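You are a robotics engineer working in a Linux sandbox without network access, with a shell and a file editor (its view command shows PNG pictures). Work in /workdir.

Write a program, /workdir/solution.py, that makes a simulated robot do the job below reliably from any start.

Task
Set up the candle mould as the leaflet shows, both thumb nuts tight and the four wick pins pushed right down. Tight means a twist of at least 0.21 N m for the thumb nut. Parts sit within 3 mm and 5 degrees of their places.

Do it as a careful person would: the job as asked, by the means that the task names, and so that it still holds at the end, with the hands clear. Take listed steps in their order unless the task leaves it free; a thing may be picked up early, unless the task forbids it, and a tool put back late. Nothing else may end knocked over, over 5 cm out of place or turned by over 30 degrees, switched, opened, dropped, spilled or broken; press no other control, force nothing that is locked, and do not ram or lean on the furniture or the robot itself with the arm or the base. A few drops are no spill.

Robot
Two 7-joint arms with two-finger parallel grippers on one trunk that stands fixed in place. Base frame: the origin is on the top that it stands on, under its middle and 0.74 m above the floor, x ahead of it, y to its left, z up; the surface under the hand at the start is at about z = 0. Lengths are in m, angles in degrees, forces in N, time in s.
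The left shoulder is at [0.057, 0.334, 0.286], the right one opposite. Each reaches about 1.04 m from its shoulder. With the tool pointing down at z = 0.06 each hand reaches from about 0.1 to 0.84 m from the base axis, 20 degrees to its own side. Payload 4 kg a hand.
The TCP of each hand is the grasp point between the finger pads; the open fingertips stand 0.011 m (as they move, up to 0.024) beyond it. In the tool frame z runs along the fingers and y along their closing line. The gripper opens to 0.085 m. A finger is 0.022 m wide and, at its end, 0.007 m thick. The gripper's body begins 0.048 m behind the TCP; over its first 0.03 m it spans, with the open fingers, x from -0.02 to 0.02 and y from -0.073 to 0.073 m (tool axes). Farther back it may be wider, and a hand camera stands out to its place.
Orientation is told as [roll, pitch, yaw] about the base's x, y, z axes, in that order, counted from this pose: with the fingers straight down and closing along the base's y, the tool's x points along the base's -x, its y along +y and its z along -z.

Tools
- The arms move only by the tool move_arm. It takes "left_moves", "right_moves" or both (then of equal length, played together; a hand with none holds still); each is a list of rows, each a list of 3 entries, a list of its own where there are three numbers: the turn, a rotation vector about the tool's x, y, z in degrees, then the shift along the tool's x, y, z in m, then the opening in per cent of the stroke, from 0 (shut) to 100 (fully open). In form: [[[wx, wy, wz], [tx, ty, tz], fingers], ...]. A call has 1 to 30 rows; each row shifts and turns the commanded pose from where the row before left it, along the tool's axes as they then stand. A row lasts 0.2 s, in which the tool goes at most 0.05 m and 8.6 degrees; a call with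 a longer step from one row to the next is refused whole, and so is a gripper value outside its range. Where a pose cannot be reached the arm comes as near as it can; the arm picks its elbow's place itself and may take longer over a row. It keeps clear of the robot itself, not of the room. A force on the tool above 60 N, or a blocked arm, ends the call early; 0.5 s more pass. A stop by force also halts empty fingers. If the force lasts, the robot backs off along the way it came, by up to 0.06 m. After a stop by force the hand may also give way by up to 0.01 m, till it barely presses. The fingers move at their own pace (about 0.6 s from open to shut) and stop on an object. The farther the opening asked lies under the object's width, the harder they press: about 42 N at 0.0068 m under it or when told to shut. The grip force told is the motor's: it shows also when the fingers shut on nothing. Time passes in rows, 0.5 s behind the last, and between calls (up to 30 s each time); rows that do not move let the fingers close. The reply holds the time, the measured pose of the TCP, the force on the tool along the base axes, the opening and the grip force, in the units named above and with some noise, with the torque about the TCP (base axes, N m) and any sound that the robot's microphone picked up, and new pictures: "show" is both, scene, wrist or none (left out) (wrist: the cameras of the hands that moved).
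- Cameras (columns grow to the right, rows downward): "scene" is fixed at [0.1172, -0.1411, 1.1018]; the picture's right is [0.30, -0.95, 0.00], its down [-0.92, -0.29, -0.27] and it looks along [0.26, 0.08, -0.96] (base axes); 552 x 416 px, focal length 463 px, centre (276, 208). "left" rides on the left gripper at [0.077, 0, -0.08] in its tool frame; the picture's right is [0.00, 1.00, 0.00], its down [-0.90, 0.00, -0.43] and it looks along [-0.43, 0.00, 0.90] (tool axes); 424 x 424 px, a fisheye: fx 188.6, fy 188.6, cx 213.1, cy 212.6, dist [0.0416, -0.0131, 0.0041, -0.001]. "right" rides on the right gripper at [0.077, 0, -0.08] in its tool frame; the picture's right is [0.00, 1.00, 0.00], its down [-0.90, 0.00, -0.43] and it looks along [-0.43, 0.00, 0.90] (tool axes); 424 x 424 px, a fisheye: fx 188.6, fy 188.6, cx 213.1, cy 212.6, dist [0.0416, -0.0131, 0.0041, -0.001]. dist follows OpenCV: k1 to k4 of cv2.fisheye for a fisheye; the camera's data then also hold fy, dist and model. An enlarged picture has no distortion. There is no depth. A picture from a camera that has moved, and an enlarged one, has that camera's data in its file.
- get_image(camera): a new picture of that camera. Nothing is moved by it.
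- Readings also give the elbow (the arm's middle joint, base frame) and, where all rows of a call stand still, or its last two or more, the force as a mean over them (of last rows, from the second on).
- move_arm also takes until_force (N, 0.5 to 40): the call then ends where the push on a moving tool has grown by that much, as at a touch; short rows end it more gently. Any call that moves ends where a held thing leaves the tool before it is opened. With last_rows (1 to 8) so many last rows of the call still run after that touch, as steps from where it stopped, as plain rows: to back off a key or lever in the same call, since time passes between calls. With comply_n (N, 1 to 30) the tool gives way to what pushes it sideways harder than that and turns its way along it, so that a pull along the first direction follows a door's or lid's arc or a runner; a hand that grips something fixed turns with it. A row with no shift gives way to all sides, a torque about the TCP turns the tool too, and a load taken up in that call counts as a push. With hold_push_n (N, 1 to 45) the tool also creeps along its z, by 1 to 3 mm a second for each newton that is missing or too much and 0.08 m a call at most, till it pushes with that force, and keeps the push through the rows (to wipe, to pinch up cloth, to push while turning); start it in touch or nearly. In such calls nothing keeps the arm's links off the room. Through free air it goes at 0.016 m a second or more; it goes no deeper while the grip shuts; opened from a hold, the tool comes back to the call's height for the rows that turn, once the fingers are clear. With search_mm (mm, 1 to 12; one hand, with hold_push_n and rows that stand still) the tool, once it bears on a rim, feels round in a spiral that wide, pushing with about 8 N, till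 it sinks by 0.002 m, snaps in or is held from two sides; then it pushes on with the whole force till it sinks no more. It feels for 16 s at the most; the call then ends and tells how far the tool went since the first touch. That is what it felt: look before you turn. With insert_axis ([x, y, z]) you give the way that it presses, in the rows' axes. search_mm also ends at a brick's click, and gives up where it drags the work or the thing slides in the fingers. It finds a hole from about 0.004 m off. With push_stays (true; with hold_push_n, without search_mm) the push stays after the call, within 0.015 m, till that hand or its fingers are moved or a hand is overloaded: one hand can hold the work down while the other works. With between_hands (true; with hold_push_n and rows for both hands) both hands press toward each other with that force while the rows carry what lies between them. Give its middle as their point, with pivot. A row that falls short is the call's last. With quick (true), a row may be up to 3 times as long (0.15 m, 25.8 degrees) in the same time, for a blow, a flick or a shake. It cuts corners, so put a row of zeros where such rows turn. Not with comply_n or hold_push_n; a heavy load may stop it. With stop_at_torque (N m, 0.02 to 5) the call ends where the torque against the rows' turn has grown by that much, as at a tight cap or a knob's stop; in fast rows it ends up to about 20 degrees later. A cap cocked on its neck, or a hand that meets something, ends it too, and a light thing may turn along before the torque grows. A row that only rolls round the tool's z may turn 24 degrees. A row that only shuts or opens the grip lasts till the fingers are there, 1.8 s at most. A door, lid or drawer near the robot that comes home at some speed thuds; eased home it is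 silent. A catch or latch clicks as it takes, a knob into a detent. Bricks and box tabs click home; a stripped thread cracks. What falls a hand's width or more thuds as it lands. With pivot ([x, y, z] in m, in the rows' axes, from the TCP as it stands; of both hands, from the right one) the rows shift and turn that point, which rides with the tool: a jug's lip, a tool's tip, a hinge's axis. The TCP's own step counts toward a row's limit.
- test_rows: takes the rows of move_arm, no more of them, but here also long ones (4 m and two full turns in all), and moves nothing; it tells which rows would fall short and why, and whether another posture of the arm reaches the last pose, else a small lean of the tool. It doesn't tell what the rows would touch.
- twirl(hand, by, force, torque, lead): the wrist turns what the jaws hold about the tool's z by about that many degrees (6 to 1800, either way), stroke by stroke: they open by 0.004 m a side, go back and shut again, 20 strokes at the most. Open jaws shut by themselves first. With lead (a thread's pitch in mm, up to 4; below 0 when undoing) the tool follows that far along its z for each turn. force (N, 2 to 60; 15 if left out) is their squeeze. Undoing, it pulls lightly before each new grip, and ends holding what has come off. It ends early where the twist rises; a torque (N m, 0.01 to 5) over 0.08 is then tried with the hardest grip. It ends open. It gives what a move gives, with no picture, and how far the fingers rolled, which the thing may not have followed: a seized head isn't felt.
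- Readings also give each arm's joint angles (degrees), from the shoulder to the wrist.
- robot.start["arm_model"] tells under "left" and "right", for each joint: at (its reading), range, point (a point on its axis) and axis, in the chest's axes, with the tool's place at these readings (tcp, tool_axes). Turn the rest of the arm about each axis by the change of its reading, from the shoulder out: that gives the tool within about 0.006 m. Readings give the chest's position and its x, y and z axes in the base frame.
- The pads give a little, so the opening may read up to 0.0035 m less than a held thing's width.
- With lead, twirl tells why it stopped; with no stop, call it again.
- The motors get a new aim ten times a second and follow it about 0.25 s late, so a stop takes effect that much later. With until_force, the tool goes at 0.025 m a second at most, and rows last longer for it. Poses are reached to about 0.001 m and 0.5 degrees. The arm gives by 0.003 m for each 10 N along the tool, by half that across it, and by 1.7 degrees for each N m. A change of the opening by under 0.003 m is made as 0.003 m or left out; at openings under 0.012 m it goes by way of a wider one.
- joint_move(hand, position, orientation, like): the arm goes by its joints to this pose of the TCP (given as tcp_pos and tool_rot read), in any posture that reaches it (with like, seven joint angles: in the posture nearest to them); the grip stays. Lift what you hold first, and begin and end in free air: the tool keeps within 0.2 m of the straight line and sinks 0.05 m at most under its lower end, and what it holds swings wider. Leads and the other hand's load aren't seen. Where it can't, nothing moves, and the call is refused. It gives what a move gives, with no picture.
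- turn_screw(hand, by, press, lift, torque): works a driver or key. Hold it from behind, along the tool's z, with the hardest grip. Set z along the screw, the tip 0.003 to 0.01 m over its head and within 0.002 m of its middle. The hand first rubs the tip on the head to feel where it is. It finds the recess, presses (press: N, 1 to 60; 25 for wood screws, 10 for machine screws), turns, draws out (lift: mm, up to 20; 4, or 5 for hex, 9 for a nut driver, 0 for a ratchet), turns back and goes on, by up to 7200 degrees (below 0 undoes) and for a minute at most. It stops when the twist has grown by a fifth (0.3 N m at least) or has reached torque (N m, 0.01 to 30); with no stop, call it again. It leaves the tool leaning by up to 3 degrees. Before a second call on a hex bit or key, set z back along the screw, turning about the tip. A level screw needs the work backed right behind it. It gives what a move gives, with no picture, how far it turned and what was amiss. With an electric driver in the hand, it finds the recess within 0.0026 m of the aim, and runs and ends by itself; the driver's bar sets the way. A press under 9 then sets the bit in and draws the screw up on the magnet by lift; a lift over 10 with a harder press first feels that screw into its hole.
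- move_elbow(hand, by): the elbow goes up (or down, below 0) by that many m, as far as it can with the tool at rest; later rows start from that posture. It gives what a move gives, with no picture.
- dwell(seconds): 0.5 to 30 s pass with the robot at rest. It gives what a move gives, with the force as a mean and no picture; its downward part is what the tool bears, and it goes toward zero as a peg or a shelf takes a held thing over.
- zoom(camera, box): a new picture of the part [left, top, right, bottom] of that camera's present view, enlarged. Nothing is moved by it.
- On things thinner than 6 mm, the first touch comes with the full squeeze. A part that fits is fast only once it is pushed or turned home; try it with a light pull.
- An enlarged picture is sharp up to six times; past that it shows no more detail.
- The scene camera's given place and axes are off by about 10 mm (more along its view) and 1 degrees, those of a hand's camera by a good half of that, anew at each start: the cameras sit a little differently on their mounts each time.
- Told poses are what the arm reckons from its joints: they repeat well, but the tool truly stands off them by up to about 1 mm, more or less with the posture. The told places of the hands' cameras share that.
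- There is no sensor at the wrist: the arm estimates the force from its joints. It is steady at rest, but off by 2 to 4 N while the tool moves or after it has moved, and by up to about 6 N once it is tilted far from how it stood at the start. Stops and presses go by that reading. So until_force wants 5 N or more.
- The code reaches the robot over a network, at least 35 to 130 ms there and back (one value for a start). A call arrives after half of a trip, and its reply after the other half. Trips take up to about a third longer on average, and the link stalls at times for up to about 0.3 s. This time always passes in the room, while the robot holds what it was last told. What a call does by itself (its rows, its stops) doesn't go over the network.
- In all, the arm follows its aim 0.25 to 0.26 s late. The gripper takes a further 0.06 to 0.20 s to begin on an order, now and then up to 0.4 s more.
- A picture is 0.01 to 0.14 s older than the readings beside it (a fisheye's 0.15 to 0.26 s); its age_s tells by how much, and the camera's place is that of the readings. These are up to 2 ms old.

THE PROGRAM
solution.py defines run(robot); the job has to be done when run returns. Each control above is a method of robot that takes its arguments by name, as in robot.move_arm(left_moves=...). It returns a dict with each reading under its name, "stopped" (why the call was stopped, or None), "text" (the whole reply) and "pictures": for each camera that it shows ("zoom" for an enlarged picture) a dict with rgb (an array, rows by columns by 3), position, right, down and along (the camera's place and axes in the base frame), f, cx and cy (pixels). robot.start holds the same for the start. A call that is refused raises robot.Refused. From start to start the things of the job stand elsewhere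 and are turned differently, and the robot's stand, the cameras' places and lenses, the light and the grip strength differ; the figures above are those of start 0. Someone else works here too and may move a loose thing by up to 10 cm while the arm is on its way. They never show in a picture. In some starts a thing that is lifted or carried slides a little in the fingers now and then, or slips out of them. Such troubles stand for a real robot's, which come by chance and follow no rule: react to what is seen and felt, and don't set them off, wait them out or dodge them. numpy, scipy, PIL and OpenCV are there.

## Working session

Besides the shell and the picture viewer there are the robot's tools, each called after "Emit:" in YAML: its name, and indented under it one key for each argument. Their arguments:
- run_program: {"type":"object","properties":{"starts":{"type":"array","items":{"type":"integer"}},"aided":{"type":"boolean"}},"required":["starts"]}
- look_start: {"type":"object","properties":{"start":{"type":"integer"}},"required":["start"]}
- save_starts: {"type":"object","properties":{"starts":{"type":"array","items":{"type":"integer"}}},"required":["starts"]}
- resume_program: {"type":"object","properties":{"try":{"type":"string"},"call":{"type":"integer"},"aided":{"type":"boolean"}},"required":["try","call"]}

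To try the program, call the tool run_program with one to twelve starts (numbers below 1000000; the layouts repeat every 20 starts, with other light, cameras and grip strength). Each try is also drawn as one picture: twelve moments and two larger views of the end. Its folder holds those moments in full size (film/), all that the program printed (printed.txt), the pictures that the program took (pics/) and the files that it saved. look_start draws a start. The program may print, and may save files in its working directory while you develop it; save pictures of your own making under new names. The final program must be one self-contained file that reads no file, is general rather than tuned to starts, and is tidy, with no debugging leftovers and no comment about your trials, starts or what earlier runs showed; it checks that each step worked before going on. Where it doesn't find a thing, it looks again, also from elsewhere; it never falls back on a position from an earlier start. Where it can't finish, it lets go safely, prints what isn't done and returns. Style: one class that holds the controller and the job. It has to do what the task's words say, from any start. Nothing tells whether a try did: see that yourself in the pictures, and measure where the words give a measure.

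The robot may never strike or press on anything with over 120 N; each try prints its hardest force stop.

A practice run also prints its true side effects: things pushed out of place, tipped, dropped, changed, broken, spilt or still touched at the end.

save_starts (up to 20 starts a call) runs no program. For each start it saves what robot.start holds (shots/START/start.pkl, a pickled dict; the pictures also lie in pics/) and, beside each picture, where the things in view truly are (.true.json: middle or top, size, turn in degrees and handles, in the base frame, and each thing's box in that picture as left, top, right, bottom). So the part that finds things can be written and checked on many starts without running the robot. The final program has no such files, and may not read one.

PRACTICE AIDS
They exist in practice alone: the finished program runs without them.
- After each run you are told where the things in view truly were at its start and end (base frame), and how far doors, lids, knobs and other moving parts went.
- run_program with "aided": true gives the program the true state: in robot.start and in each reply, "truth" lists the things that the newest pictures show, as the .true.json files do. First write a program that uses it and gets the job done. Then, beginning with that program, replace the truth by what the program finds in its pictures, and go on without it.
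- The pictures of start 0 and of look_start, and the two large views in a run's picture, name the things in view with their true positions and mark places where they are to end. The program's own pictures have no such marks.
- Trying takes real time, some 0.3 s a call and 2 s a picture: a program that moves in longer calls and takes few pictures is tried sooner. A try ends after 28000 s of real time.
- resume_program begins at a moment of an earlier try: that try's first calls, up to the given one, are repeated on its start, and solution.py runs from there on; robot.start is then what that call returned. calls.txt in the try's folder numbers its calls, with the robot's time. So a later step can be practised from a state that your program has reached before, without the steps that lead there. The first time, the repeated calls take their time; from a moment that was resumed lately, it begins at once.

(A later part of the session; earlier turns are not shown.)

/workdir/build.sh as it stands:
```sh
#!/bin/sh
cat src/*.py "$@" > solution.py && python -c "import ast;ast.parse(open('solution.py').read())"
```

```bash
cd /workdir && sed -n 1,440p solution.py
```

```text
"""Sets up the candle mould: plugs, tubes, plate, spacers, bar, thumb nuts, wick pins.

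Parts are found in the hand cameras' pictures and measured by fitting their edges.
Every move is planned against a height map of the table. Poses are 4 x 4 matrices
in metres; the shapes of the parts and of the hand are given in millimetres.
"""
from contextlib import contextmanager, suppress
from functools import lru_cache
from itertools import product
from types import SimpleNamespace as Bag

import cv2
import numpy as np
from numpy.linalg import inv, norm
from scipy.spatial import cKDTree
from scipy.spatial.transform import Rotation

MM = 0.001
DEG = np.pi / 180
UNITS = np.repeat([MM, DEG], 3)


# ---------------------------------------------------------------- geometry

def turn(vector):
    return Rotation.from_rotvec(vector).as_matrix()


def twist(rotation):
    return Rotation.from_matrix(rotation[:3, :3]).as_rotvec()


def frame(rotation=np.eye(3), place=(0, 0, 0)):
    pose = np.eye(4)
    pose[:3, :3], pose[:3, 3] = rotation, place
    return pose


def shift(x=0.0, y=0.0, z=0.0):
    return frame(place=(x, y, z))


def spin(yaw=0.0, tilt=0.0, roll=0.0):
    return frame(Rotation.from_euler('xyz', [roll, tilt, yaw], degrees=True).as_matrix())


def apply(pose, points):
    return np.asarray(points) @ pose[:3, :3].T + pose[:3, 3]


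def unit(vectors):
    return vectors / (norm(vectors, axis=-1, keepdims=True) + 1e-12)


def lean(pose):
    """Angle between the pose's z axis and the vertical, in degrees."""
    return float(np.arccos(np.clip(pose[2, 2], -1, 1)) / DEG)


def heading(pose):
    """Turn of the pose's x axis about the vertical, in degrees."""
    return np.arctan2(pose[1, 0], pose[0, 0]) / DEG


def apart(one, other):
    """Level distance between two poses."""
    return norm(one[:2, 3] - other[:2, 3])


def at_height(pose, z):
    return shift(z=z - pose[2, 3]) @ pose


DOWN = frame(np.diag([-1.0, 1.0, -1.0]))


# ------------------------------------------------------------------ shapes

def segment(start, end):
    """Points along a straight edge, each with the edge's direction."""
    start, end = np.array(start, float), np.array(end, float)
    count = max(2, int(norm(end - start) / 1.5))
    points = start + np.outer((np.arange(count) + 0.5) / count, end - start)
    return np.hstack([points, np.tile(unit(end - start), (count, 1))])


def circle(x, z, radius):
    angle = np.linspace(0, 2 * np.pi, int(20 + 4 * radius), endpoint=False)
    cos, sin = np.cos(angle), np.sin(angle)
    return np.column_stack([x + radius * cos, radius * sin, z + 0 * cos, -sin, cos, 0 * cos])


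def shape(box=None, lathe=None, holes=(), lines=(), faint=()):
    """A box or a turned body (rows of height and radius) with turned holes along x.

    The body's edges at the faint heights show in a picture only where they are its outline.
    """
    form = Bag(lathe=None, faint=faint, holes=[(x, np.array(rows, float)) for x, rows in holes])
    edges = [segment(*line) for line in lines]
    edges += [circle(x, z, r) for x, rows in holes for z, r in rows]
    if lathe:
        form.lathe = np.array(lathe, float)
        edges += [circle(0, z, r) for z, r in lathe if z not in faint]
        box = (2 * form.lathe[:, 1].max(),) * 2 + (lathe[-1][0],)
    elif box:
        ring = [(x * box[0] / 2, y * box[1] / 2) for x, y in ((-1, -1), (1, -1), (1, 1), (-1, 1))]
        for here, before in zip(ring, ring[-1:] + ring):
            edges += [segment(here + (z,), before + (z,)) for z in (0, box[2])]
            edges.append(segment(here + (0,), here + (box[2],)))
    form.size = np.array(box or (0, 0, 0), float)
    form.bounds = form.size * [[-0.5, -0.5, 0], [0.5, 0.5, 1]]
    form.edges, form.reach = edges, norm(np.vstack(edges)[:, :3], axis=1).max()
    return form


def corners(form, pose):
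    box = np.stack(np.meshgrid(*form.bounds.T), -1).reshape(-1, 3)
    return apply(pose, box * MM)


def upside_down(kind):
    """The move that puts a part's top where its foot was."""
    return shift(z=SHAPES[kind].size[2] * MM) @ spin(0, 180)


def solid(form, points):
    """Tells which points, all within the shape's bounds, lie in its material."""
    x, y, z = np.moveaxis(points, -1, 0)
    full = (z > 0.05) & (z < form.size[2] - 0.05)
    if form.lathe is not None:
        full &= np.hypot(x, y) < np.interp(z, *form.lathe.T) - 0.1
    for middle, rows in form.holes:
        full &= (np.hypot(x - middle, y) > np.interp(z, *rows.T) + 0.1) | (z < rows[0, 0])
    return full


def pierce(bounds, pose, points, eye):
    """Where the rays from the points to the eye enter and leave each box."""
    back = inv(pose)
    start = apply(back, points) / MM
    ray = apply(back, eye) / MM - start
    reach, ray = norm(ray, axis=1), unit(ray) + 1e-9
    steps = (bounds[..., None, :] - start) / ray
    near = np.maximum(steps.min(-3).max(-1), 0.4)
    far = np.minimum(steps.max(-3).min(-1), reach)
    return start, ray, near, far


def hides(form, pose, points, eye):
    start, ray, near, far = pierce(form.bounds, pose, points, eye)
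    hit = far > near
    steps = near[hit, None] + np.outer((far - near)[hit], np.linspace(0, 1, 32) ** 1.5)
    hit[hit] = solid(form, start[hit, None] + ray[hit, None] * steps[..., None]).any(1)
    return hit


def silhouette(form, eye):
    """The side lines and faint edges of a turned body as seen from the eye (in the shape's frame)."""
    if form.lathe is None:
        return []
    lines, runs = [], np.diff(form.lathe, axis=0, prepend=0)
    for (z0, r0), (z1, r1), before, after in zip(form.lathe, form.lathe[1:], runs, runs[1:]):
        ratio = (r0 + (r1 - r0) * (eye[2] - z0) / (z1 - z0)) / (norm(eye[:2]) + 1e-9)
        if z1 - z0 > 2 and abs(ratio) < 0.95:
            for angle in np.arctan2(eye[1], eye[0]) + np.arccos(ratio) * np.array([-1, 1]):
                cos, sin = np.cos(angle), np.sin(angle)
                lines.append(segment((r0 * cos, r0 * sin, z0), (r1 * cos, r1 * sin, z1)))
        if z0 in form.faint:
            ring = circle(0, z0, r0)
            facing = [(ring[:, :2] @ eye[:2] / r0 - r0) * up - (eye[2] - z0) * out for up, out in (before, after)]
            lines.append(ring[np.prod(facing, axis=0) < 0])
    return lines


CELLS = (-90, -30, 30, 90)
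RODS = (-137.5, 137.5)
LONG = ('plate', 'bar')
SMALL = ('plug', 'spacer', 'nut')
REVERSIBLE = ('tube', 'spacer')
PIN_HEAD = 0.1455
SHAPES = {
    'base': shape((320, 85, 20), holes=[(x, [(12, 20.5), (18, 20.5), (20, 22.4)]) for x in CELLS]),
    'rod': shape(lathe=[(0, 4), (145.3, 4), (146.5, 2.9)]),
    'plug': shape(lathe=[(0, 18.8), (1.2, 20), (14, 20), (14.01, 16.5), (21.8, 16.7), (26, 14.3)],
                  faint=(0, 1.2, 21.8), holes=[(0, [(0, 2.1), (13, 1.8), (26, 12.2)])]),
    'tube': shape(lathe=[(0, 20), (90, 20)], holes=[(0, [(0, 17), (89.2, 17)])]),
    'plate': shape((305, 54, 13), holes=[(x, [(7.7, 15.8), (13, 20.9)]) for x in CELLS]
                   + [(x, [(11, 4.4), (13, 6.35)]) for x in RODS]),
    'spacer': shape(lathe=[(0, 10), (20, 10)], holes=[(0, [(19, 4.5), (20, 5.5)])]),
    'bar': shape((305, 20, 10), holes=[(x, [(6.5, 1.9), (10, 5.25)]) for x in CELLS]
                 + [(x, [(8, 4.5), (10, 6.5)]) for x in RODS]),
    'nut': shape(lathe=[(0, 9), (4, 9), (4.01, 15), (16, 15)], holes=[(0, [(0, 5.3), (1.2, 4.3), (16, 4.2)])]),
    'pin': shape(lathe=[(0, 1.5), (136, 1.5), (136.01, 6.8), (154.5, 6.8)]),
}


# ---------------------------------------------------------------- the hand

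def fingertip(width):
    """How far the fingertips stand beyond the TCP at this opening (mm)."""
    return np.sqrt(57.5 ** 2 - (width / 2 - 5.6) ** 2) - 33


def finger_pads(width):
    """The edges of the finger pads that the hand's own camera sees."""
    end = fingertip(width) + 0.4
    root = end - 37.4
    lines = []
    for side in (-1, 1):
        face, seam, back = (side * (width / 2 + depth) for depth in (0.05, 1.6, 6.68))
        lines += [((11, y, root + 1), (11, y, end - 6)) for y in (face, seam, back)]
        lines += [((-11, face, root + 1), (-11, face, end - 6)), ((11, seam, root), (11, back, root)),
                  ((10, face, root), (-10, face, root)), ((5, face, end), (-5, face, end))]
    return shape(lines=lines)


def finger_boxes(width):
    """Boxes round the fingers, their links and the front of the gripper's body."""
    end, half = fingertip(width), width / 2
    rows = [(11, half, half + 7, end - 38, end), (11.5, half + 7, half + 13, end - 38, end - 6)]
    levels = np.linspace(end - 38, -66, 5)
    outer = np.linspace(half + 32, 62 + width / 7, 5)
    inner = np.linspace(half, 0, 5)
    rows += [(19.5, inner[k + 1], outer[k + 1], levels[k + 1], levels[k]) for k in range(4)]
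    rows += [(19.5, 0, outer[-1], -95, -66), (20, 0, 38, -80, -48)]
    return np.array([[[-x, min(side * a, side * b), z0], [x, max(side * a, side * b), z1]]
                     for x, a, b, z0, z1 in rows for side in (-1, 1)])


@lru_cache(maxsize=32)
def hand_points(width):
    """Points on the hand's outside, in metres in the tool frame."""
    others = [[[-55, -19, -120], [-30, 19, -79]], [[30, -20, -125], [99, 20, -79]],
              [[-45, -46, -165], [80, 46, -138]]]
    points = []
    for low, high in list(finger_boxes(width)) + others:
        axes = [np.linspace(a, b, int((b - a) / 5) + 2) for a, b in zip(low, high)]
        grid = np.stack(np.meshgrid(*axes), -1).reshape(-1, 3)
        points.append(grid[((grid == low) | (grid == high)).any(1)])
    for z in np.arange(-80, -360, -8):
        radius = np.interp(-z, [80, 100, 165, 170, 280, 300], [30, 38, 38, 46, 46, 52])
        points += [circle(0, z, r)[::4, :3] for r in (radius, radius - 6)]
    return np.vstack(points) * MM


# ------------------------------------------------------------------ vision

def camera_pose(picture):
    left, _, right = np.linalg.svd(np.column_stack([picture['right'], picture['down'], picture['along']]))
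    return frame(left @ right, picture['position'])


def make_view(picture, pose):
    """A picture, taken from this pose, with its colour gradients and their noise."""
    smooth = cv2.GaussianBlur(picture['rgb'].astype(np.float32), (0, 0), 1.0)
    gx, gy = (cv2.Sobel(smooth, cv2.CV_32F, *order, scale=16) for order in ((1, 0), (0, 1)))
    noise = max(32.0, float(np.median(np.sqrt((gx ** 2 + gy ** 2).sum(2)))))
    return Bag(pose=pose, f=picture['f'], centre=np.array([picture['cx'], picture['cy']]) - 0.5, dist=None,
               rgb=np.uint8(smooth), gx=np.int16(gx), gy=np.int16(gy), noise=noise)


def project(view, points):
    ray = (points - view.pose[:3, 3]) @ view.pose[:3, :3]
    if view.dist is None:
        return view.centre + view.f * ray[..., :2] / np.maximum(ray[..., 2:], 1e-4)
    angle = np.arctan2(norm(ray[..., :2], axis=-1), ray[..., 2])
    radius = view.f * angle * np.polyval([*view.dist[::-1], 1], angle ** 2)
    return view.centre + unit(ray[..., :2]) * radius[..., None]


def sample(image, pixels):
    flat = pixels.reshape(-1, 2).astype(np.float32)
    table = np.pad(flat, ((0, 512 - len(flat) % 512), (0, 0))).reshape(-1, 512, 2)
    values = cv2.remap(image, table, None, cv2.INTER_LINEAR).reshape((-1,) + image.shape[2:])
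    return values[:len(flat)].reshape(pixels.shape[:-1] + image.shape[2:])


def in_sight(view, points, screens=()):
    """Tells which points lie in the picture and are hidden by neither hand nor screens."""
    eye, pixels = view.pose[:3, 3], project(view, points)
    seen = ((pixels > 3) & (pixels < np.array(view.rgb.shape[1::-1]) - 4)).all(1)
    if view.boxes is not None:
        _, _, near, far = pierce(view.boxes, view.tool, points[seen], eye)
        seen[seen] = (far < near).all(0)
    for form, pose in screens:
        seen[seen] = ~hides(form, pose, points[seen], eye)
    return seen


def sight(view, parts, pivot, screens=()):
    """The edge points that the parts should show in the view; a fit moves them about pivot."""
    eye, rows = view.pose[:3, 3], []
    for form, pose in parts:
        for edge in form.edges + silhouette(form, apply(inv(pose), eye) / MM):
            rows.append(np.column_stack([apply(pose, edge[:, :3] * MM), edge[:, 3:] @ pose[:3, :3].T,
                                         np.full(len(edge), len(rows))]))
    rows = np.vstack(rows)
    cells = np.column_stack([project(view, rows[:, :3]) // 4, rows[:, 6]])
    rows = rows[np.unique(cells, axis=0, return_index=True)[1]]
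    rows = rows[abs((unit(eye - rows[:, :3]) * rows[:, 3:6]).sum(1)) < 0.98]
    rows = rows[in_sight(view, rows[:, :3], [*parts, *screens])]
    back = inv(pivot)
    found = Bag(view=view, pivot=pivot, points=apply(back, rows[:, :3]), along=rows[:, 3:6] @ back[:3, :3].T)
    if len(rows) > 8:
        pixels, normal, _ = edge_pixels(found, np.eye(4))
        near = cKDTree(pixels).query(pixels, 8)[1]
        gap = abs(((pixels[near] - pixels[:, None]) * normal[:, None]).sum(2))
        parallel = abs((normal[near] * normal[:, None]).sum(2)) > 0.9
        close = norm(pixels[near] - pixels[:, None], axis=2) < 8
        clear = ~(close & parallel & (gap < 3) & (rows[near, 6] != rows[:, None, 6])).any(1)
        found.points, found.along = found.points[clear], found.along[clear]
    return found


def edge_pixels(seen, change):
    """Pixels, edge normals and the pixels' derivatives by a further shift and turn."""
    pose = seen.pivot @ change
    points = apply(pose, seen.points)
    pixels = project(seen.view, points)
    by_shift = np.stack([(project(seen.view, points + 1e-5 * axis) - pixels) / 1e-5
                         for axis in pose[:3, :3].T], -1)
    along = unit(np.einsum('nij,nj->ni', by_shift, seen.along))
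    slope = np.concatenate([by_shift, np.cross(seen.points[:, None], by_shift)], -1)
    return pixels, along[:, ::-1] * [-1, 1], slope


def find_edges(view, pixels, normal, reach):
    """Offset along each normal to the likeliest edge within reach, and its weight."""
    half = int(np.ceil(reach)) + 1
    steps = np.arange(-half, half + 1.0)
    along = normal[:, ::-1] * [1, -1]
    probes = (pixels[:, None, None] + steps[:, None, None] * normal[:, None, None]
              + np.array([[-1.5], [0], [1.5]]) * along[:, None, None])
    gx, gy = sample(view.gx, probes).mean(2), sample(view.gy, probes).mean(2)
    across, lengthwise = (norm(gx * way[:, None, :1] + gy * way[:, None, 1:], axis=2)
                          for way in (normal, along))
    before, here, after = across[:, :-2], across[:, 1:-1], across[:, 2:]
    peak = (here >= before) & (here > after) & (here > 1.6 * view.noise) & (here > 2 * lengthwise[:, 1:-1])
    best = (peak * np.sqrt(here) * np.exp(-2 * (steps[1:-1] / half) ** 2)).argmax(1)
    before, here, after, peak = (a[np.arange(len(best)), best] for a in (before, here, after, peak))
    fine = np.clip(0.5 * (before - after) / (before - 2 * here + after - 1e-9), -0.5, 0.5)
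    return steps[1:-1][best] + fine, peak * here ** 2 / (here ** 2 + (3 * view.noise) ** 2)


def edge_field(view, blur):
    """The directions of the picture's sharp edges as double-angle vectors of length 0 to 1."""
    gx, gy = (g - cv2.GaussianBlur(g, (0, 0), 5) for g in (np.float32(view.gx), np.float32(view.gy)))
    xx, yy, xy = (np.einsum('ijk,ijk->ij', a, b) for a, b in ((gx, gx), (gy, gy), (gx, gy)))
    energy = cv2.dilate(xx + yy, np.ones((5, 5))) + (2 * view.noise) ** 2
    return cv2.GaussianBlur(np.dstack([(xx - yy) / energy, 2 * xy / energy]), (0, 0), blur)


def search(sights, spans, steps):
    """Tries a grid of shifts and turns; returns the one whose edges agree best."""
    axes = [np.arange(-round(span / step), round(span / step) + 1) * step for span, step in zip(spans, steps)]
    grid = np.stack(np.meshgrid(*axes), -1).reshape(-1, 6).astype(np.float32)
    score = -1e-3 * norm(grid / steps, axis=1)
    for seen in sights:
        if len(seen.points):
            pixels, normal, slope = (np.float32(a[::len(a) // 160 + 1]) for a in edge_pixels(seen, np.eye(4)))
            blur = max(0.5, 0.5 * np.median(abs(slope[..., :3]).max((1, 2))) * steps[0])
            probes = pixels + (grid @ slope.reshape(-1, 6).T).reshape(len(grid), -1, 2)
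            doubled = np.column_stack([normal[:, 0] ** 2 - normal[:, 1] ** 2, 2 * normal.prod(1)])
            score += sample(edge_field(seen.view, blur), probes).reshape(len(grid), -1) @ doubled.ravel()
    best = grid[score.argmax()]
    return frame(turn(best[3:]), best[:3])


def fit(sights, sigmas, offset=np.eye(4), reaches=(1.5, 1.0, 0.6, 0.6)):
    """Robust fit of the edges. The pivot already lies by offset from where it was expected."""
    sights = [seen for seen in sights if len(seen.points)]
    change, prior = np.eye(4), np.asarray(sigmas, float) ** -2
    if not sights:
        return Bag(change=change, match=0.0, count=0)
    for reach in reaches:
        rows = []
        for seen in sights:
            pixels, normal, slope = edge_pixels(seen, change)
            span = max(2.0, reach * MM * np.median(norm(slope[..., :3], axis=2)))
            rows.append(np.column_stack([np.einsum('ni,nij->nj', normal, slope),
                                         *find_edges(seen.view, pixels, normal, span),
                                         np.full(len(pixels), span / 4)]))
        rows = np.vstack(rows)
        slope, (gap, weight, scale) = rows[:, :6], rows[:, 6:].T
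        moved = np.concatenate([(offset @ change)[:3, 3], twist(offset @ change)])
        step = np.zeros(6)
        for widen in (3, 2, 1, 1, 1, 1):
            trust = weight / (1 + ((gap - slope @ step) / (scale * widen)) ** 2) / 4
            step = np.linalg.solve(slope.T @ (slope * trust[:, None]) + np.diag(prior),
                                   slope.T @ (trust * gap) - prior * moved)
        change = change @ frame(turn(step[3:]), step[:3])
    good = (weight > 0) & (abs(gap - slope @ step) < 2 * scale)
    return Bag(change=change, match=good.mean(), count=int(good.sum()))


def measure(views, parts, pivot, sigmas, spans=None, screens=()):
    """Where the rigid group of parts, given in the pivot's frame, really is.

    sigmas and spans hold three shifts in mm and three turns in degrees along the pivot's axes.
    """
    def sights(pose):
        return [sight(view, [(form, pose @ place) for form, place in parts], pose, screens) for view in views]

    offset = np.eye(4)
    if spans is not None:
        size = max(max(norm(place[:3, 3]) / MM, form.reach) for form, place in parts)
        steps = max(1.0, max(spans[:3]) / 14) * np.array([1, 1, 2] + [1 / max(size, 20) / DEG] * 3)
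        while (2 * np.rint(spans / steps) + 1).prod() > 30000:
            steps *= 1.1
        offset = search(sights(pivot), np.array(spans) * UNITS, steps * UNITS)
    result = fit(sights(pivot @ offset), np.array(sigmas) * UNITS, offset)
    result.pose = pivot @ offset @ result.change
    return result


def pin_swing(views, head):
    """By how many degrees a held pin has swung about its head (given in the tool frame),
    told from how far the two flanks of its shaft reach in most of the views."""
    swings, across, eye = np.linspace(-14, 14, 141), head[:3, 1], (inv(views[0].tool) @ views[0].pose)[:3, 3]
    tips = np.array([apply(head @ spin(0, swing), (0, 0, -PIN_HEAD)) for swing in swings])
    outward = np.argsort(-unit(tips - eye) @ (head[:3, 3] - eye))
    # The shaft shows in one of a fan of planes through the eye and the head.
    normals = np.cross(head[:3, 3] - eye, tips[70] - eye + np.outer(np.arange(-5, 5.1, 0.3) * MM, across))
    middles = (eye - tips[outward]) @ normals.T / (normals @ across)
    halves = np.outer(np.linspace(1.3, 0.9, len(tips)), (-2.5, -0.9, 0.9, 2.5)) * MM
    probes = tips[outward, None, None] + (middles[..., None] + halves[:, None])[..., None] * across
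    shades = np.array([sample(np.float32(view.rgb), project(view, apply(view.tool, probes))) for view in views])
    flanks = np.median(norm(shades[..., ::2, :] - shades[..., 1::2, :], axis=-1).min(-1), axis=0)
    score = np.cumsum(np.log(cv2.dilate(flanks, np.ones((1, 3))) / 10 + 1e-3).clip(-1, 0.5), axis=0)
    return swings[outward[score.max(1).argmax()]]


# ------------------------------------------------------------- the workplace

MAP_CORNER, MAP_STEP, MAP_SIZE = np.array([-0.45, -1.0]), 0.002, (750, 1050)


def map_cells(points):
    """Row and column of the height map under each point."""
    cells = np.rint((points[..., :2] - MAP_CORNER) / MAP_STEP).astype(int)
```

```bash
cd /workdir && sed -n 440,900p solution.py
```

```text
    cells = np.rint((points[..., :2] - MAP_CORNER) / MAP_STEP).astype(int)
    return np.clip(cells, 0, np.array(MAP_SIZE) - 1)


def raise_map(heights, points, top):
    """Raises the map to top within the points' outline."""
    cells = map_cells(points)
    low, high = cells.min(0), cells.max(0) + 1
    mask = np.zeros(high - low, np.uint8)
    cv2.fillConvexPoly(mask, cv2.convexHull((cells - low)[:, ::-1].astype(np.int32)), 1)
    patch = heights[low[0]:high[0], low[1]:high[1]]
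    np.maximum(patch, mask * np.float32(top), out=patch)


def body_points(form, pose):
    """Points along a shape's edges."""
    return apply(pose, np.vstack(form.edges)[::2, :3] * MM)


def widen(heights, margin):
    """The map with every obstacle grown by margin (mm), or shrunk if that is below 0."""
    size = 2 * round(abs(margin) * MM / MAP_STEP) + 1
    disc = np.uint8(np.hypot(*np.indices((size, size)) - size // 2) <= size // 2 + 0.3)
    return (cv2.dilate if margin > 0 else cv2.erode)(heights, disc)


def is_clear(heights, points):
    return bool((points[:, 2] > heights[tuple(map_cells(points).T)] - MM / 2).all())


# -------------------------------------------------------------- the survey

# What marks a part from above: a colour, the height at which it shows, the size of the patch that
# has it (length and width, or inner and outer radius) and the height of its foot, all in mm; then
# the patch's full contrast with its border.
LOOKS = {
    'base': Bag(colour='dark', height=20, face=(320, 85), foot=0, full=0.3),
    'plate': Bag(colour='blue', height=20, face=(305, 54), foot=7, full=0.14),
    'bar': Bag(colour='yellow', height=20, face=(305, 20), foot=9, full=0.14),
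    'pin': Bag(colour='dark', height=154, face=(0, 6), foot=6, full=0.45),
    'tube': Bag(colour='dark', height=90, face=(0, 15), foot=0, full=0.9),
    'plug': Bag(colour='red', height=18, face=(0, 19), foot=0, full=0.18),
    'nut': Bag(colour='yellow', height=15, face=(0, 14), foot=0, full=0.14),
    'spacer': Bag(colour='light', height=20, face=(5, 10), foot=0, full=0.4),
}
LEAST_TINTS = {'plug': 0.12, 'spacer': 0.13, 'nut': 0.1, 'pin': 0.56}
MAP_POINTS = np.dstack([*(np.indices(MAP_SIZE) * MAP_STEP + MAP_CORNER[:, None, None]), np.zeros(MAP_SIZE)])
BALL = unit(np.delete(np.indices((3, 3, 3)).reshape(3, -1).T - 1.0, 13, axis=0))


def fill_outline(mask, pixels):
    cv2.fillConvexPoly(mask, cv2.convexHull(np.rint(pixels).astype(np.int32)), 1)


def map_pixels(view):
    """Where each cell of the map lies in the picture."""
    return cv2.resize(np.float32(project(view, MAP_POINTS[2::5, 2::5])), MAP_SIZE[::-1])


def around(pose, radius):
    """The cells of the map within radius (m) of the pose."""
    return np.hypot(MAP_POINTS[..., 0] - pose[0, 3], MAP_POINTS[..., 1] - pose[1, 3]) < radius


def tints(rgb):
    """How much of each colour the pixels have; they are given as shares of the table's colour."""
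    red, green, blue = np.moveaxis(rgb, -1, 0)
    total = red + green + blue + 0.1
    light = np.log(total / 3)
    return dict(red=(red - 2 * green + blue) / total, yellow=(green - blue) / total,
                blue=(blue - red) / total, light=light, dark=-light)


def make_chart(whole, tiles, limbs):
    """All that the camera sees from one place past its hand and the limbs, laid out on the map."""
    hidden = np.zeros(whole.rgb.shape[:2], np.uint8)
    for box in whole.boxes:
        fill_outline(hidden, project(whole, corners(Bag(bounds=box), whole.tool)))
    for centre in limbs:
        if apply(inv(whole.pose), centre)[2] > 0.06:
            fill_outline(hidden, project(whole, centre + BALL * 0.05))
    pixels = map_pixels(whole)
    seen = (sample(cv2.dilate(hidden, np.ones((7, 7))), pixels) == 0) \
        & (norm(pixels - whole.centre, axis=2) < 0.98 * whole.centre.min())
    rgb = sample(np.float32(whole.rgb), pixels)
    rgb /= np.median(rgb[seen & around(whole.pose, 0.4)], axis=0)
    for tile in sorted(tiles, key=lambda tile: tile.f):
        pixels = map_pixels(tile)
        inside = seen & ((pixels > 1) & (pixels < len(tile.rgb) - 2)).all(2)
        if inside.any():
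            patch = sample(np.float32(tile.rgb), pixels[inside])
            rgb[inside] = patch * np.median(rgb[inside] / (patch + 1), axis=0)
    return Bag(eye=whole.pose[:3, 3], whole=whole, tiles=tiles, seen=seen.astype(np.uint8), colours=tints(rgb))


def raised(chart, image, height):
    """A chart's image as it falls on the level plane at this height (m)."""
    scale = 1 - height / chart.eye[2]
    row, column = (chart.eye[:2] - MAP_CORNER) / MAP_STEP * (1 - scale)
    return cv2.warpAffine(image, np.array([[scale, 0, column], [0, scale, row]]), MAP_SIZE[::-1])


def on_chart(chart, points):
    """Column and row at which the chart shows each point."""
    drop = chart.eye[2] / np.maximum(chart.eye[2] - points[..., 2:], 0.05)
    return ((chart.eye + (points - chart.eye) * drop)[..., 1::-1] - MAP_CORNER[::-1]) / MAP_STEP


def past_outlines(chart, outlines):
    """Where the chart shows something other than the outlined bodies."""
    known = np.zeros(MAP_SIZE, np.uint8)
    for points in outlines:
        fill_outline(known, on_chart(chart, points))
    return (cv2.dilate(known, np.ones((7, 7))) == 0) & (cv2.erode(chart.seen, np.ones((7, 7))) > 0)


def coloured(chart):
    return np.max([cv2.blur(chart.colours[colour], (3, 3)) for colour in ('red', 'yellow', 'blue')], axis=0) > 0.07


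def round_candidates(charts, kind):
    """The places that best show the part's patch of colour, in two charts if possible."""
    look = LOOKS[kind]
    (inner, outer), height = look.face, look.height * MM
    x, y = (np.indices((23, 23)) - 11) * MAP_STEP / MM
    radius, sector = np.hypot(x, y), np.arctan2(y, x) // (np.pi / 2) % 4
    masks = [(radius >= inner) & (radius <= outer)] + [radius < inner - 1] * (inner > 0)
    masks += [(radius >= outer + 2) & (radius <= outer + 6) & (sector == k) for k in range(4)]
    scores = []
    for chart in charts:
        image = raised(chart, chart.colours[look.colour].clip(-1, 1), height)
        face, *rest = (cv2.filter2D(image, -1, np.float32(mask / mask.sum())) for mask in masks)
        contrast = face - (np.max(rest, axis=0) + np.mean(rest, axis=0)) / 2
        seen = cv2.erode(raised(chart, chart.seen, height), np.ones((outer + 7,) * 2))
        scores.append(cv2.dilate(contrast.clip(0) * seen, np.ones((3, 3))))
    second, best = np.sort(scores, axis=0)[-2:]
    score, found = cv2.blur(0.3 * best + 0.7 * second, (3, 3)), []
    while len(found) < 12 and score.max() > look.full / 4:
        cell = np.unravel_index(score.argmax(), MAP_SIZE)
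        found.append(Bag(kind=kind, pose=shift(*MAP_POINTS[cell][:2], height), contrast=score[cell]))
        cv2.circle(score, (int(cell[1]), int(cell[0])), outer + 3, 0, -1)
    return found


def long_candidates(charts, kind):
    """The places and turns that best show the part's strip of colour."""
    look, height, step, side = LOOKS[kind], LOOKS[kind].height * MM, 4 * MM, 480
    seen = [raised(chart, chart.seen, height) for chart in charts]
    images = [raised(chart, chart.colours[look.colour], height) for chart in charts]
    count = np.sum(seen, axis=0)
    image = (np.multiply(images, seen).sum(0) / np.maximum(count, 1)).clip(0, 3 * look.full) * (count > 1)
    image = cv2.blur(np.float32(np.dstack([image, count < 2])), (3, 3))
    length, width = (int(size * MM / step) // 2 for size in look.face)
    found = []
    for yaw in range(0, 180, 2):
        grid = shift(x=0.3) @ spin(yaw) @ shift(-side * step / 2, -side * step / 2)
        to_map = np.column_stack([grid[:2, :2] * step, grid[:2, 3] - MAP_CORNER]) / MAP_STEP
        turned, unseen = cv2.split(cv2.warpAffine(image, to_map[::-1], (side, side), borderValue=(0, 1),
                                                  flags=cv2.INTER_LINEAR | cv2.WARP_INVERSE_MAP))
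        doubtful = turned + unseen * (1 if kind == 'base' else look.full)
        flank, end = cv2.blur(doubtful, (2 * length + 1, 3)), cv2.blur(doubtful, (7, 2 * width + 1))
        border = [np.roll(flank, way * (width + 2), 0) for way in (-1, 1)]
        border += [np.roll(end, way * (length + 4), 1) for way in (-1, 1)]
        score = (cv2.blur(turned, (2 * length + 1, 2 * width + 1))
                 - (np.max(border, axis=0) + np.mean(border, axis=0)) / 2)
        score[cv2.blur(unseen, (2 * length + 1, 2 * width + 1), borderType=cv2.BORDER_REPLICATE) > 0.1] = 0
        y, x = np.unravel_index(score.argmax(), score.shape)
        found.append(Bag(kind=kind, pose=grid @ shift(x * step, y * step), contrast=score[y, x]))
    found.sort(key=lambda thing: -thing.contrast)
    return [thing for k, thing in enumerate(found) if thing.contrast > look.full / 3
            and all(apart(thing.pose, other.pose) > 0.08 for other in found[:k])][:3]


def group(kind):
    """The shapes that make up a thing, in its own frame."""
    rods = [(SHAPES['rod'], shift(x * MM, 0, 0.02)) for x in RODS] * (kind == 'base')
    return [(SHAPES[kind], np.eye(4))] + rods


def hub(thing):
    """A level frame at the middle of where the thing is gripped."""
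    middle = PIN_HEAD if thing.kind == 'pin' else SHAPES[thing.kind].size[2] / 2 * MM
    return shift(*apply(thing.pose, (0, 0, middle)))


def bodies(things):
    return [(form, thing.pose @ place) for thing in things for form, place in group(thing.kind)]


def underside(kind, pose):
    """Height of the part's lowest point."""
    form = SHAPES[kind]
    if form.lathe is None:
        return corners(form, pose)[:, 2].min()
    return pose[2, 3] + (form.lathe @ (pose[2, 2], -np.sin(lean(pose) * DEG))).min() * MM


def above_table(kind, pose):
    """The part's pose, lifted if it reaches into the table."""
    return shift(z=max(0, -underside(kind, pose))) @ pose


def confirm(charts, thing, parts, screens):
    """Fits a candidate's edges in the nearest charts; sets its pose and the evidence for it."""
    look, long = LOOKS[thing.kind], SHAPES[thing.kind].lathe is None
    thing.pose = at_height(thing.pose, look.foot * MM)
    spots = apply(at_height(thing.pose, look.height * MM), np.outer((0, -0.1, 0.1) if long else (0,), (1, 0, 0)))
    sigmas = {'plate': (8, 8, 6, 8, 2, 5), 'bar': (8, 8, 6, 0.3, 1, 5),
              'base': (8, 8, 0.3, 0.002, 0.002, 5)}.get(thing.kind, (5, 5, 0.3, 0.1, 0.1, 0.01))
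    fits = []
    for chart in sorted(charts, key=lambda chart: norm(chart.eye - spots[0])):
        tiles = [tile for tile in chart.tiles if in_sight(tile, spots).any()]
        shown = raised(chart, chart.seen, look.height * MM)[tuple(map_cells(spots).T)].any()
        if tiles and shown and len(fits) < 3:
            tiles.sort(key=lambda tile: abs(project(tile, spots) - len(tile.rgb) / 2).max())
            found = thing
            for spans in ((28, 14, 0, 0, 0, 10), (5, 4, 0, 0, 0, 1.5)) if long else ((6, 6, 0, 0, 0, 0),):
                found = measure(tiles[:3 if long else 1], parts, found.pose, sigmas, spans, screens)
            fits.append(found)
    fits = sorted([found for found in fits if found.count >= 8], key=lambda found: -found.match)[:2]
    fits = [found for found in fits if apart(found.pose, fits[0].pose) < 0.007]
    if fits:
        pose = frame(fits[0].pose[:3, :3], np.mean([found.pose[:3, 3] for found in fits], axis=0))
        thing.pose = above_table(thing.kind, pose)
    thing.match = np.mean([found.match for found in fits]) if fits else 0.0 if long or thing.kind == 'pin' else 0.5
    thing.evidence = min(1, thing.contrast / look.full) + thing.match
    return thing


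def overlaps(thing, other):
    """Tells whether the thing's middle lies within the other one's outline."""
    place = apply(inv(other.pose), thing.pose[:3, 3])[:2] / MM
    return bool((abs(place) < SHAPES[other.kind].size[:2] / 2 + (16 if thing.kind == other.kind == 'pin' else 4)).all())


def in_rack(pin, pins):
    """Tells whether another pin stands beside this one at the rack's pitch."""
    return any(abs(apart(pin.pose, other.pose) - 0.039) < 0.006 for other in pins)


def find_things(charts, kind, count, known=()):
    """Up to count things of this kind that stand or lie as they are laid out, apart from the known ones."""
    finder = long_candidates if SHAPES[kind].lathe is None else round_candidates
    candidates = [confirm(charts, thing, group(kind), bodies(known)) for thing in finder(charts, kind)
                  if not any(overlaps(thing, other) for other in known)]
    found = []
    for thing in candidates:
        thing.askew = False
        if kind == 'pin' and not in_rack(thing, [other for other in [*candidates, *known] if other.kind == kind]):
            thing.evidence -= 0.5
    for thing in sorted(candidates, key=lambda thing: -thing.evidence):
        if thing.evidence > (1.7 if kind == 'nut' else 1.2) and not any(overlaps(thing, other) for other in found):
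            found.append(thing)
    return found[:count]


def tipped(kind, slopes, step):
    """Poses of a turned part that touches the table, tipped by the slopes, at turns of step degrees."""
    poses = [spin(yaw, slope) for slope in slopes
             for yaw in range(0, 180 if kind in REVERSIBLE and slope == 90 else 360, step)]
    return [shift(z=-underside(kind, pose)) @ pose for pose in poses]


def lying_poses(kind, step):
    return tipped(kind, {'plug': (90, 112), 'pin': (87.8,)}.get(kind, (90,)), step)


def resting_poses(kind, step):
    """The poses in which a turned part stays on the bare table."""
    return [np.eye(4)] * (kind != 'pin') + [upside_down(kind)] * (kind in ('plug', 'nut')) + lying_poses(kind, step)


def is_racked(thing):
    return thing.kind == 'pin' and not thing.askew and lean(thing.pose) < 20


def leeway(thing):
    """By how much a turned part's height (mm), its two tilts and its turn may differ from what is known."""
    tilt = 8 if thing.askew else 2 if is_racked(thing) else 0.1
    return 5 if thing.askew else 0.3, tilt, tilt, 0.01 + 8 * np.sin(lean(thing.pose) * DEG)


def has_colour(view, thing):
    """Tells whether the view shows the part's colour where the part should be."""
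    look, centre = LOOKS[thing.kind], hub(thing)[:3, 3]
    rgb = sample(view.rgb, project(view, centre + BALL * 0.6 * look.face[1] * MM)) / (np.median(view.rgb, (0, 1)) + 1)
    return np.median(tints(rgb)[look.colour]) > LEAST_TINTS.get(thing.kind, -np.inf)


def identify(view, kind, place, floor, screens):
    """The part that the view shows near this place, or None; something may bear it up to the floor's height."""
    def refine(pose, askew, *searches):
        thing = Bag(kind=kind, pose=pose, askew=askew)
        found, sigmas = Bag(pose=hub(thing)), (9, 9, *leeway(thing))
        part = inv(found.pose) @ pose
        for spans in searches:
            found = measure([view], [(SHAPES[kind], part)], found.pose, sigmas, spans and (*spans, sigmas[5]), screens)
        thing.pose, thing.count = found.pose @ part, found.count
        # A rack hides a pin's foot.
        thing.match = (found.match + 0.15 * is_racked(thing)) * has_colour(view, thing)
        return thing

    def start(rest, height):
        return shift(*(place[:2] - hub(Bag(kind=kind, pose=rest))[:2, 3]), height) @ rest

    rests = [shift(z=LOOKS[kind].foot * MM)] if kind == 'pin' else resting_poses(kind, 15)
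    fits = [refine(start(rest, 0), False, (28, 28, 0, 0, 0), None) for rest in rests if floor < 0.01]
    if kind != 'pin' and not any(found.match > 0.75 and found.count > 40 for found in fits):
        rests += tipped(kind, (25, 55, 150), 45) * (kind in ('plug', 'nut'))
        rough = [refine(start(rest, floor), True, (28, 28, 0, 0, 0)) for rest in rests]
        rough.sort(key=lambda found: -found.count * found.match)
        fits += [refine(found.pose, True, (3, 3, 10, 12, 12), None, None) for found in rough[:6]]
    fits = [found for found in fits if found.match > 0.6 and found.count > 25 and underside(kind, found.pose) > -0.004]
    return max(fits, key=lambda found: found.count * (1.6 - 0.6 / found.match) * (1 - 0.15 * found.askew), default=None)


def settle(views, thing, screens):
    """Refits a part that is all but at rest on the table as being so, since heights are the least sure."""
    def likeness(rest):
        cosine = rest.pose[:3, 2] @ thing.pose[:3, 2]
        return abs(cosine) if thing.kind in REVERSIBLE else cosine

    rest = max((Bag(kind=thing.kind, pose=pose, askew=False) for pose in resting_poses(thing.kind, 2)), key=likeness)
    if likeness(rest) > np.cos(9 * DEG) and abs(hub(thing) - hub(rest))[2, 3] < 0.008:
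        part, turning = inv(hub(rest)) @ rest.pose, leeway(rest)[3]
        found = measure(views, [(SHAPES[thing.kind], part)], at_height(hub(thing), hub(rest)[2, 3]),
                        (9, 9, *leeway(rest)), (8, 8, 0, 0, 0, turning / 2), screens)
        thing.pose, thing.askew = found.pose @ part, False


def triangulate(views, thing, screens):
    """Refits a roughly known part in the first view, then in all; tells whether they bear it out."""
    form, centre = SHAPES[thing.kind], hub(thing)[:3, 3]
    for count, spans in ((1, (24, 24, 0, 0, 0, 8)), (3, (2, 2, 36, 0, 24, 0)), (3, (3, 3, 8, 0, 8, 2)), (3, None)):
        ray = unit(centre - views[0].pose[:3, 3])
        side = unit(np.cross(ray, thing.pose[:3, 2]))
        pivot = frame(np.column_stack([np.cross(side, ray), side, ray]), centre)
        part = inv(pivot) @ thing.pose
        sigmas = (9, 9, 9, 8, 8, 8) if count > 1 else (9, 9, 0.3, 0.1, 0.1, 8)
        pivot = measure(views[:count], [(form, part)], pivot, sigmas, spans, screens).pose
        thing.pose, centre = pivot @ part, pivot[:3, 3]
    fits = [measure([view], [(form, part)], pivot, (2, 2, 2, 1, 1, 1), (2, 2, 0, 0, 0, 0), screens) for view in views]
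    agree = sum(found.match > 0.45 and found.count > 25 and has_colour(view, thing) for view, found in zip(views, fits))
    settle(views, thing, screens)
    sunk, thing.pose = underside(thing.kind, thing.pose) < -0.006, above_table(thing.kind, thing.pose)
    return agree > 1 and not sunk


def fit_roll(views, thing, screens):
    """Refits a long part that is alike on both faces, however far it has rolled over."""
    form, fits = SHAPES[thing.kind], []
    for roll in range(-90, 91, 30):
        part = spin(0, 0, roll) @ shift(z=-form.size[2] / 2 * MM)
        found = Bag(pose=at_height(hub(thing), 0.012) @ spin(heading(thing.pose)))
        for spans in ((0, 14, 10, 0, 0, 2), (14, 2, 2, 10, 0, 0)):
            found = measure(views, [(form, part)], found.pose, (9, 9, 9, 10, 1, 3), spans, screens)
        fits.append((found.count * found.match ** 3, found.pose @ part))
    thing.pose = above_table(thing.kind, max(fits, key=lambda pair: pair[0])[1])


def topside(thing):
    """A long thing's pose or, if it has rolled over, that of one lying level with its top."""
    form = SHAPES[thing.kind]
    level = at_height(hub(thing), corners(form, thing.pose)[:, 2].max() - form.size[2] * MM)
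    return thing.pose if lean(thing.pose) < 25 else level @ spin(heading(thing.pose))


def blob_places(charts, kind, blobs):
    """For each blob of a part's size, the place in it that most looks like a fallen part of this kind."""
    seen = np.array([raised(chart, chart.seen, 0.012) for chart in charts])
    colour = sum(raised(chart, chart.colours[LOOKS[kind].colour], 0.012) * mask for chart, mask in zip(charts, seen))
    colour = cv2.blur(np.float32(colour / np.maximum(seen.sum(0), 1)), (7, 7))
    count, labels, sizes, _ = cv2.connectedComponentsWithStats(np.uint8(blobs))
    masks = (labels == k for k in range(1, count) if 40 < sizes[k, cv2.CC_STAT_AREA] < 3000)
    return [shift(*(MAP_POINTS[mask].mean(0) if kind == 'tube' else MAP_POINTS[mask][colour[mask].argmax()]))
            for mask in masks]


def thin_lines(charts, outlines):
    """The ends of thin grey lines that the charts agree on, and how well they do."""
    masks = []
    for chart in charts:
        grey = past_outlines(chart, outlines) & (cv2.dilate(np.uint8(coloured(chart)), np.ones((5, 5))) == 0)
        light = np.float32(chart.colours['light'])
        masks.append(np.uint8(grey & (abs(light - cv2.medianBlur(light, 5)) > 0.035)))
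    fields = [cv2.GaussianBlur(np.float32(mask), (0, 0), 1) for mask in masks]
    heights = np.array(list(product(np.arange(0.002, 0.18, 0.005), repeat=2)))[..., None]
    for chart, mask in zip(charts, masks):
        strokes = cv2.HoughLinesP(mask, 1, DEG, 20, None, 24, 3)
        for stroke in () if strokes is None else strokes.reshape(-1, 2, 2):
            ends = MAP_POINTS[stroke[:, 1], stroke[:, 0]]
            ends = ends + (chart.eye - ends) * heights / chart.eye[2]
            points = np.linspace(ends[:, 0], ends[:, 1], 24)
            shown = [sample(field, on_chart(other, points)).mean(0) for other, field in zip(charts, fields)]
            support = (np.sum(shown, axis=0) - np.max(shown, axis=0)) * (norm(ends[:, 0] - ends[:, 1], axis=1) < 0.15)
            if support.max() > 0.15:
                yield *ends[support.argmax()], support.max()


def fallen_pins(charts, outlines):
    """Poses of the heads of what may be pins: thin lines with a dark end, the likeliest first."""
    darks, found = [np.float32(chart.colours['dark'].clip(0, 1)) for chart in charts], []
    for one, other, support in thin_lines(charts, outlines):
        for foot, way in ((one, unit(other - one)), (other, unit(one - other))):
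            path = foot + np.outer(np.arange(norm(other - one) - 0.015, 0.165, 0.002), way)
            shown = [sample(dark, on_chart(chart, path)) for chart, dark in zip(charts, darks)]
            darkness = np.mean(np.minimum(np.array(shown)[:, :-5], np.array(shown)[:, 5:]), axis=0)
            pose = shift(*path[darkness.argmax() + 2]) @ spin(np.arctan2(way[1], way[0]) / DEG, np.arccos(way[2]) / DEG)
            if darkness.max() > 0.25 and pose[2, 3] > -0.01:
                found.append((support * darkness.max(), pose))
    poses = [pose for _, pose in sorted(found, key=lambda pair: -pair[0])]
    return [pose for k, pose in enumerate(poses) if all(apart(pose, other) > 0.012 for other in poses[:k])]


LEAFLET = shape(lines=[((0, -211, 0), (0, 211, 0)), ((145, -211, 268), (145, 211, 268))]
                + [((0, y, 0), (145, y, 268)) for y in (-211, 211)])
WALL = shape(lines=[((0, -900, 0), (0, 700, 0))])


def fit_leaflet(charts, pose, spans):
    return measure([chart.whole for chart in charts], [(LEAFLET, np.eye(4))], pose, (30, 30, 0.1, 0.01, 0.01, 3), spans)


def find_furniture(charts, pins):
    """The lower edges of the leaflet, which stands beside the pin rack, and of the wall behind it."""
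    places = np.array([pin.pose[:2, 3] for pin in pins])
    across = np.linalg.svd(places - places.mean(0))[2][1]
    across *= np.sign(across[0])
    leaflet = shift(*places.mean(0)) @ spin(np.arctan2(across[1], across[0]) / DEG) @ shift(0.09, 0.3)
    views = [chart.whole for chart in charts]
    fits = [Bag(pose=leaflet @ shift(y=side)) for side in (-0.1, 0, 0.1)]
    for spans in ((70, 70, 0, 0, 0, 10), (20, 20, 0, 0, 0, 2)):
        fits = [fit_leaflet(charts, found.pose, spans) for found in fits]
    leaflet = max(fits, key=lambda found: found.match).pose
    wall = leaflet @ shift(x=0.21)
    for spans in ((60, 0, 0, 0, 0, 8), (14, 0, 0, 0, 0, 1)):
        wall = measure(views, [(WALL, np.eye(4))], wall, (30, 0.1, 0.1, 0.01, 0.01, 3), spans).pose
    return leaflet, wall


def clutter_heights(charts, outlines):
    """Heights of everything that all charts show as not being bare table, but for the outlined bodies;
    and where some chart does show bare table."""
    masks = []
    for chart in charts:
        open_view, light = past_outlines(chart, outlines), cv2.blur(chart.colours['light'], (3, 3))
        busy = coloured(chart) | (cv2.morphologyEx(light, cv2.MORPH_GRADIENT, np.ones((3, 3))) > 0.14)
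        busy = cv2.morphologyEx(np.uint8(busy & open_view), cv2.MORPH_CLOSE, np.ones((13, 13)))
        busy = cv2.dilate(busy, np.ones((4, 4)))
        masks.append(np.uint8(busy + 64 * (open_view & (busy == 0))))
    heights, standing, bare = np.zeros(MAP_SIZE, np.float32), None, None
    for height in np.arange(0.004, 0.29, 0.008):
        votes = np.array([raised(chart, mask, height) for chart, mask in zip(charts, masks)])
        if standing is None:
            ground = np.uint8((votes.max(0) == 1) & (votes.sum(0) > 1))
            standing, bare = cv2.morphologyEx(ground, cv2.MORPH_OPEN, np.ones((7, 7))) > 0, votes.max(0) > 1
        standing &= cv2.dilate(np.uint8(votes.max(0) == 1), np.ones((5, 5))) > 0
        heights[standing] = height + 0.004
    return heights, bare
```

```bash
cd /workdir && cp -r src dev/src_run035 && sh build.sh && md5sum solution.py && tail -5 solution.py
```

```text
02cbe5f978319e8c4473dbe63f3eea7e  solution.py
            self.withdraw()


def run(robot):
    MouldSetter(robot).work()
```

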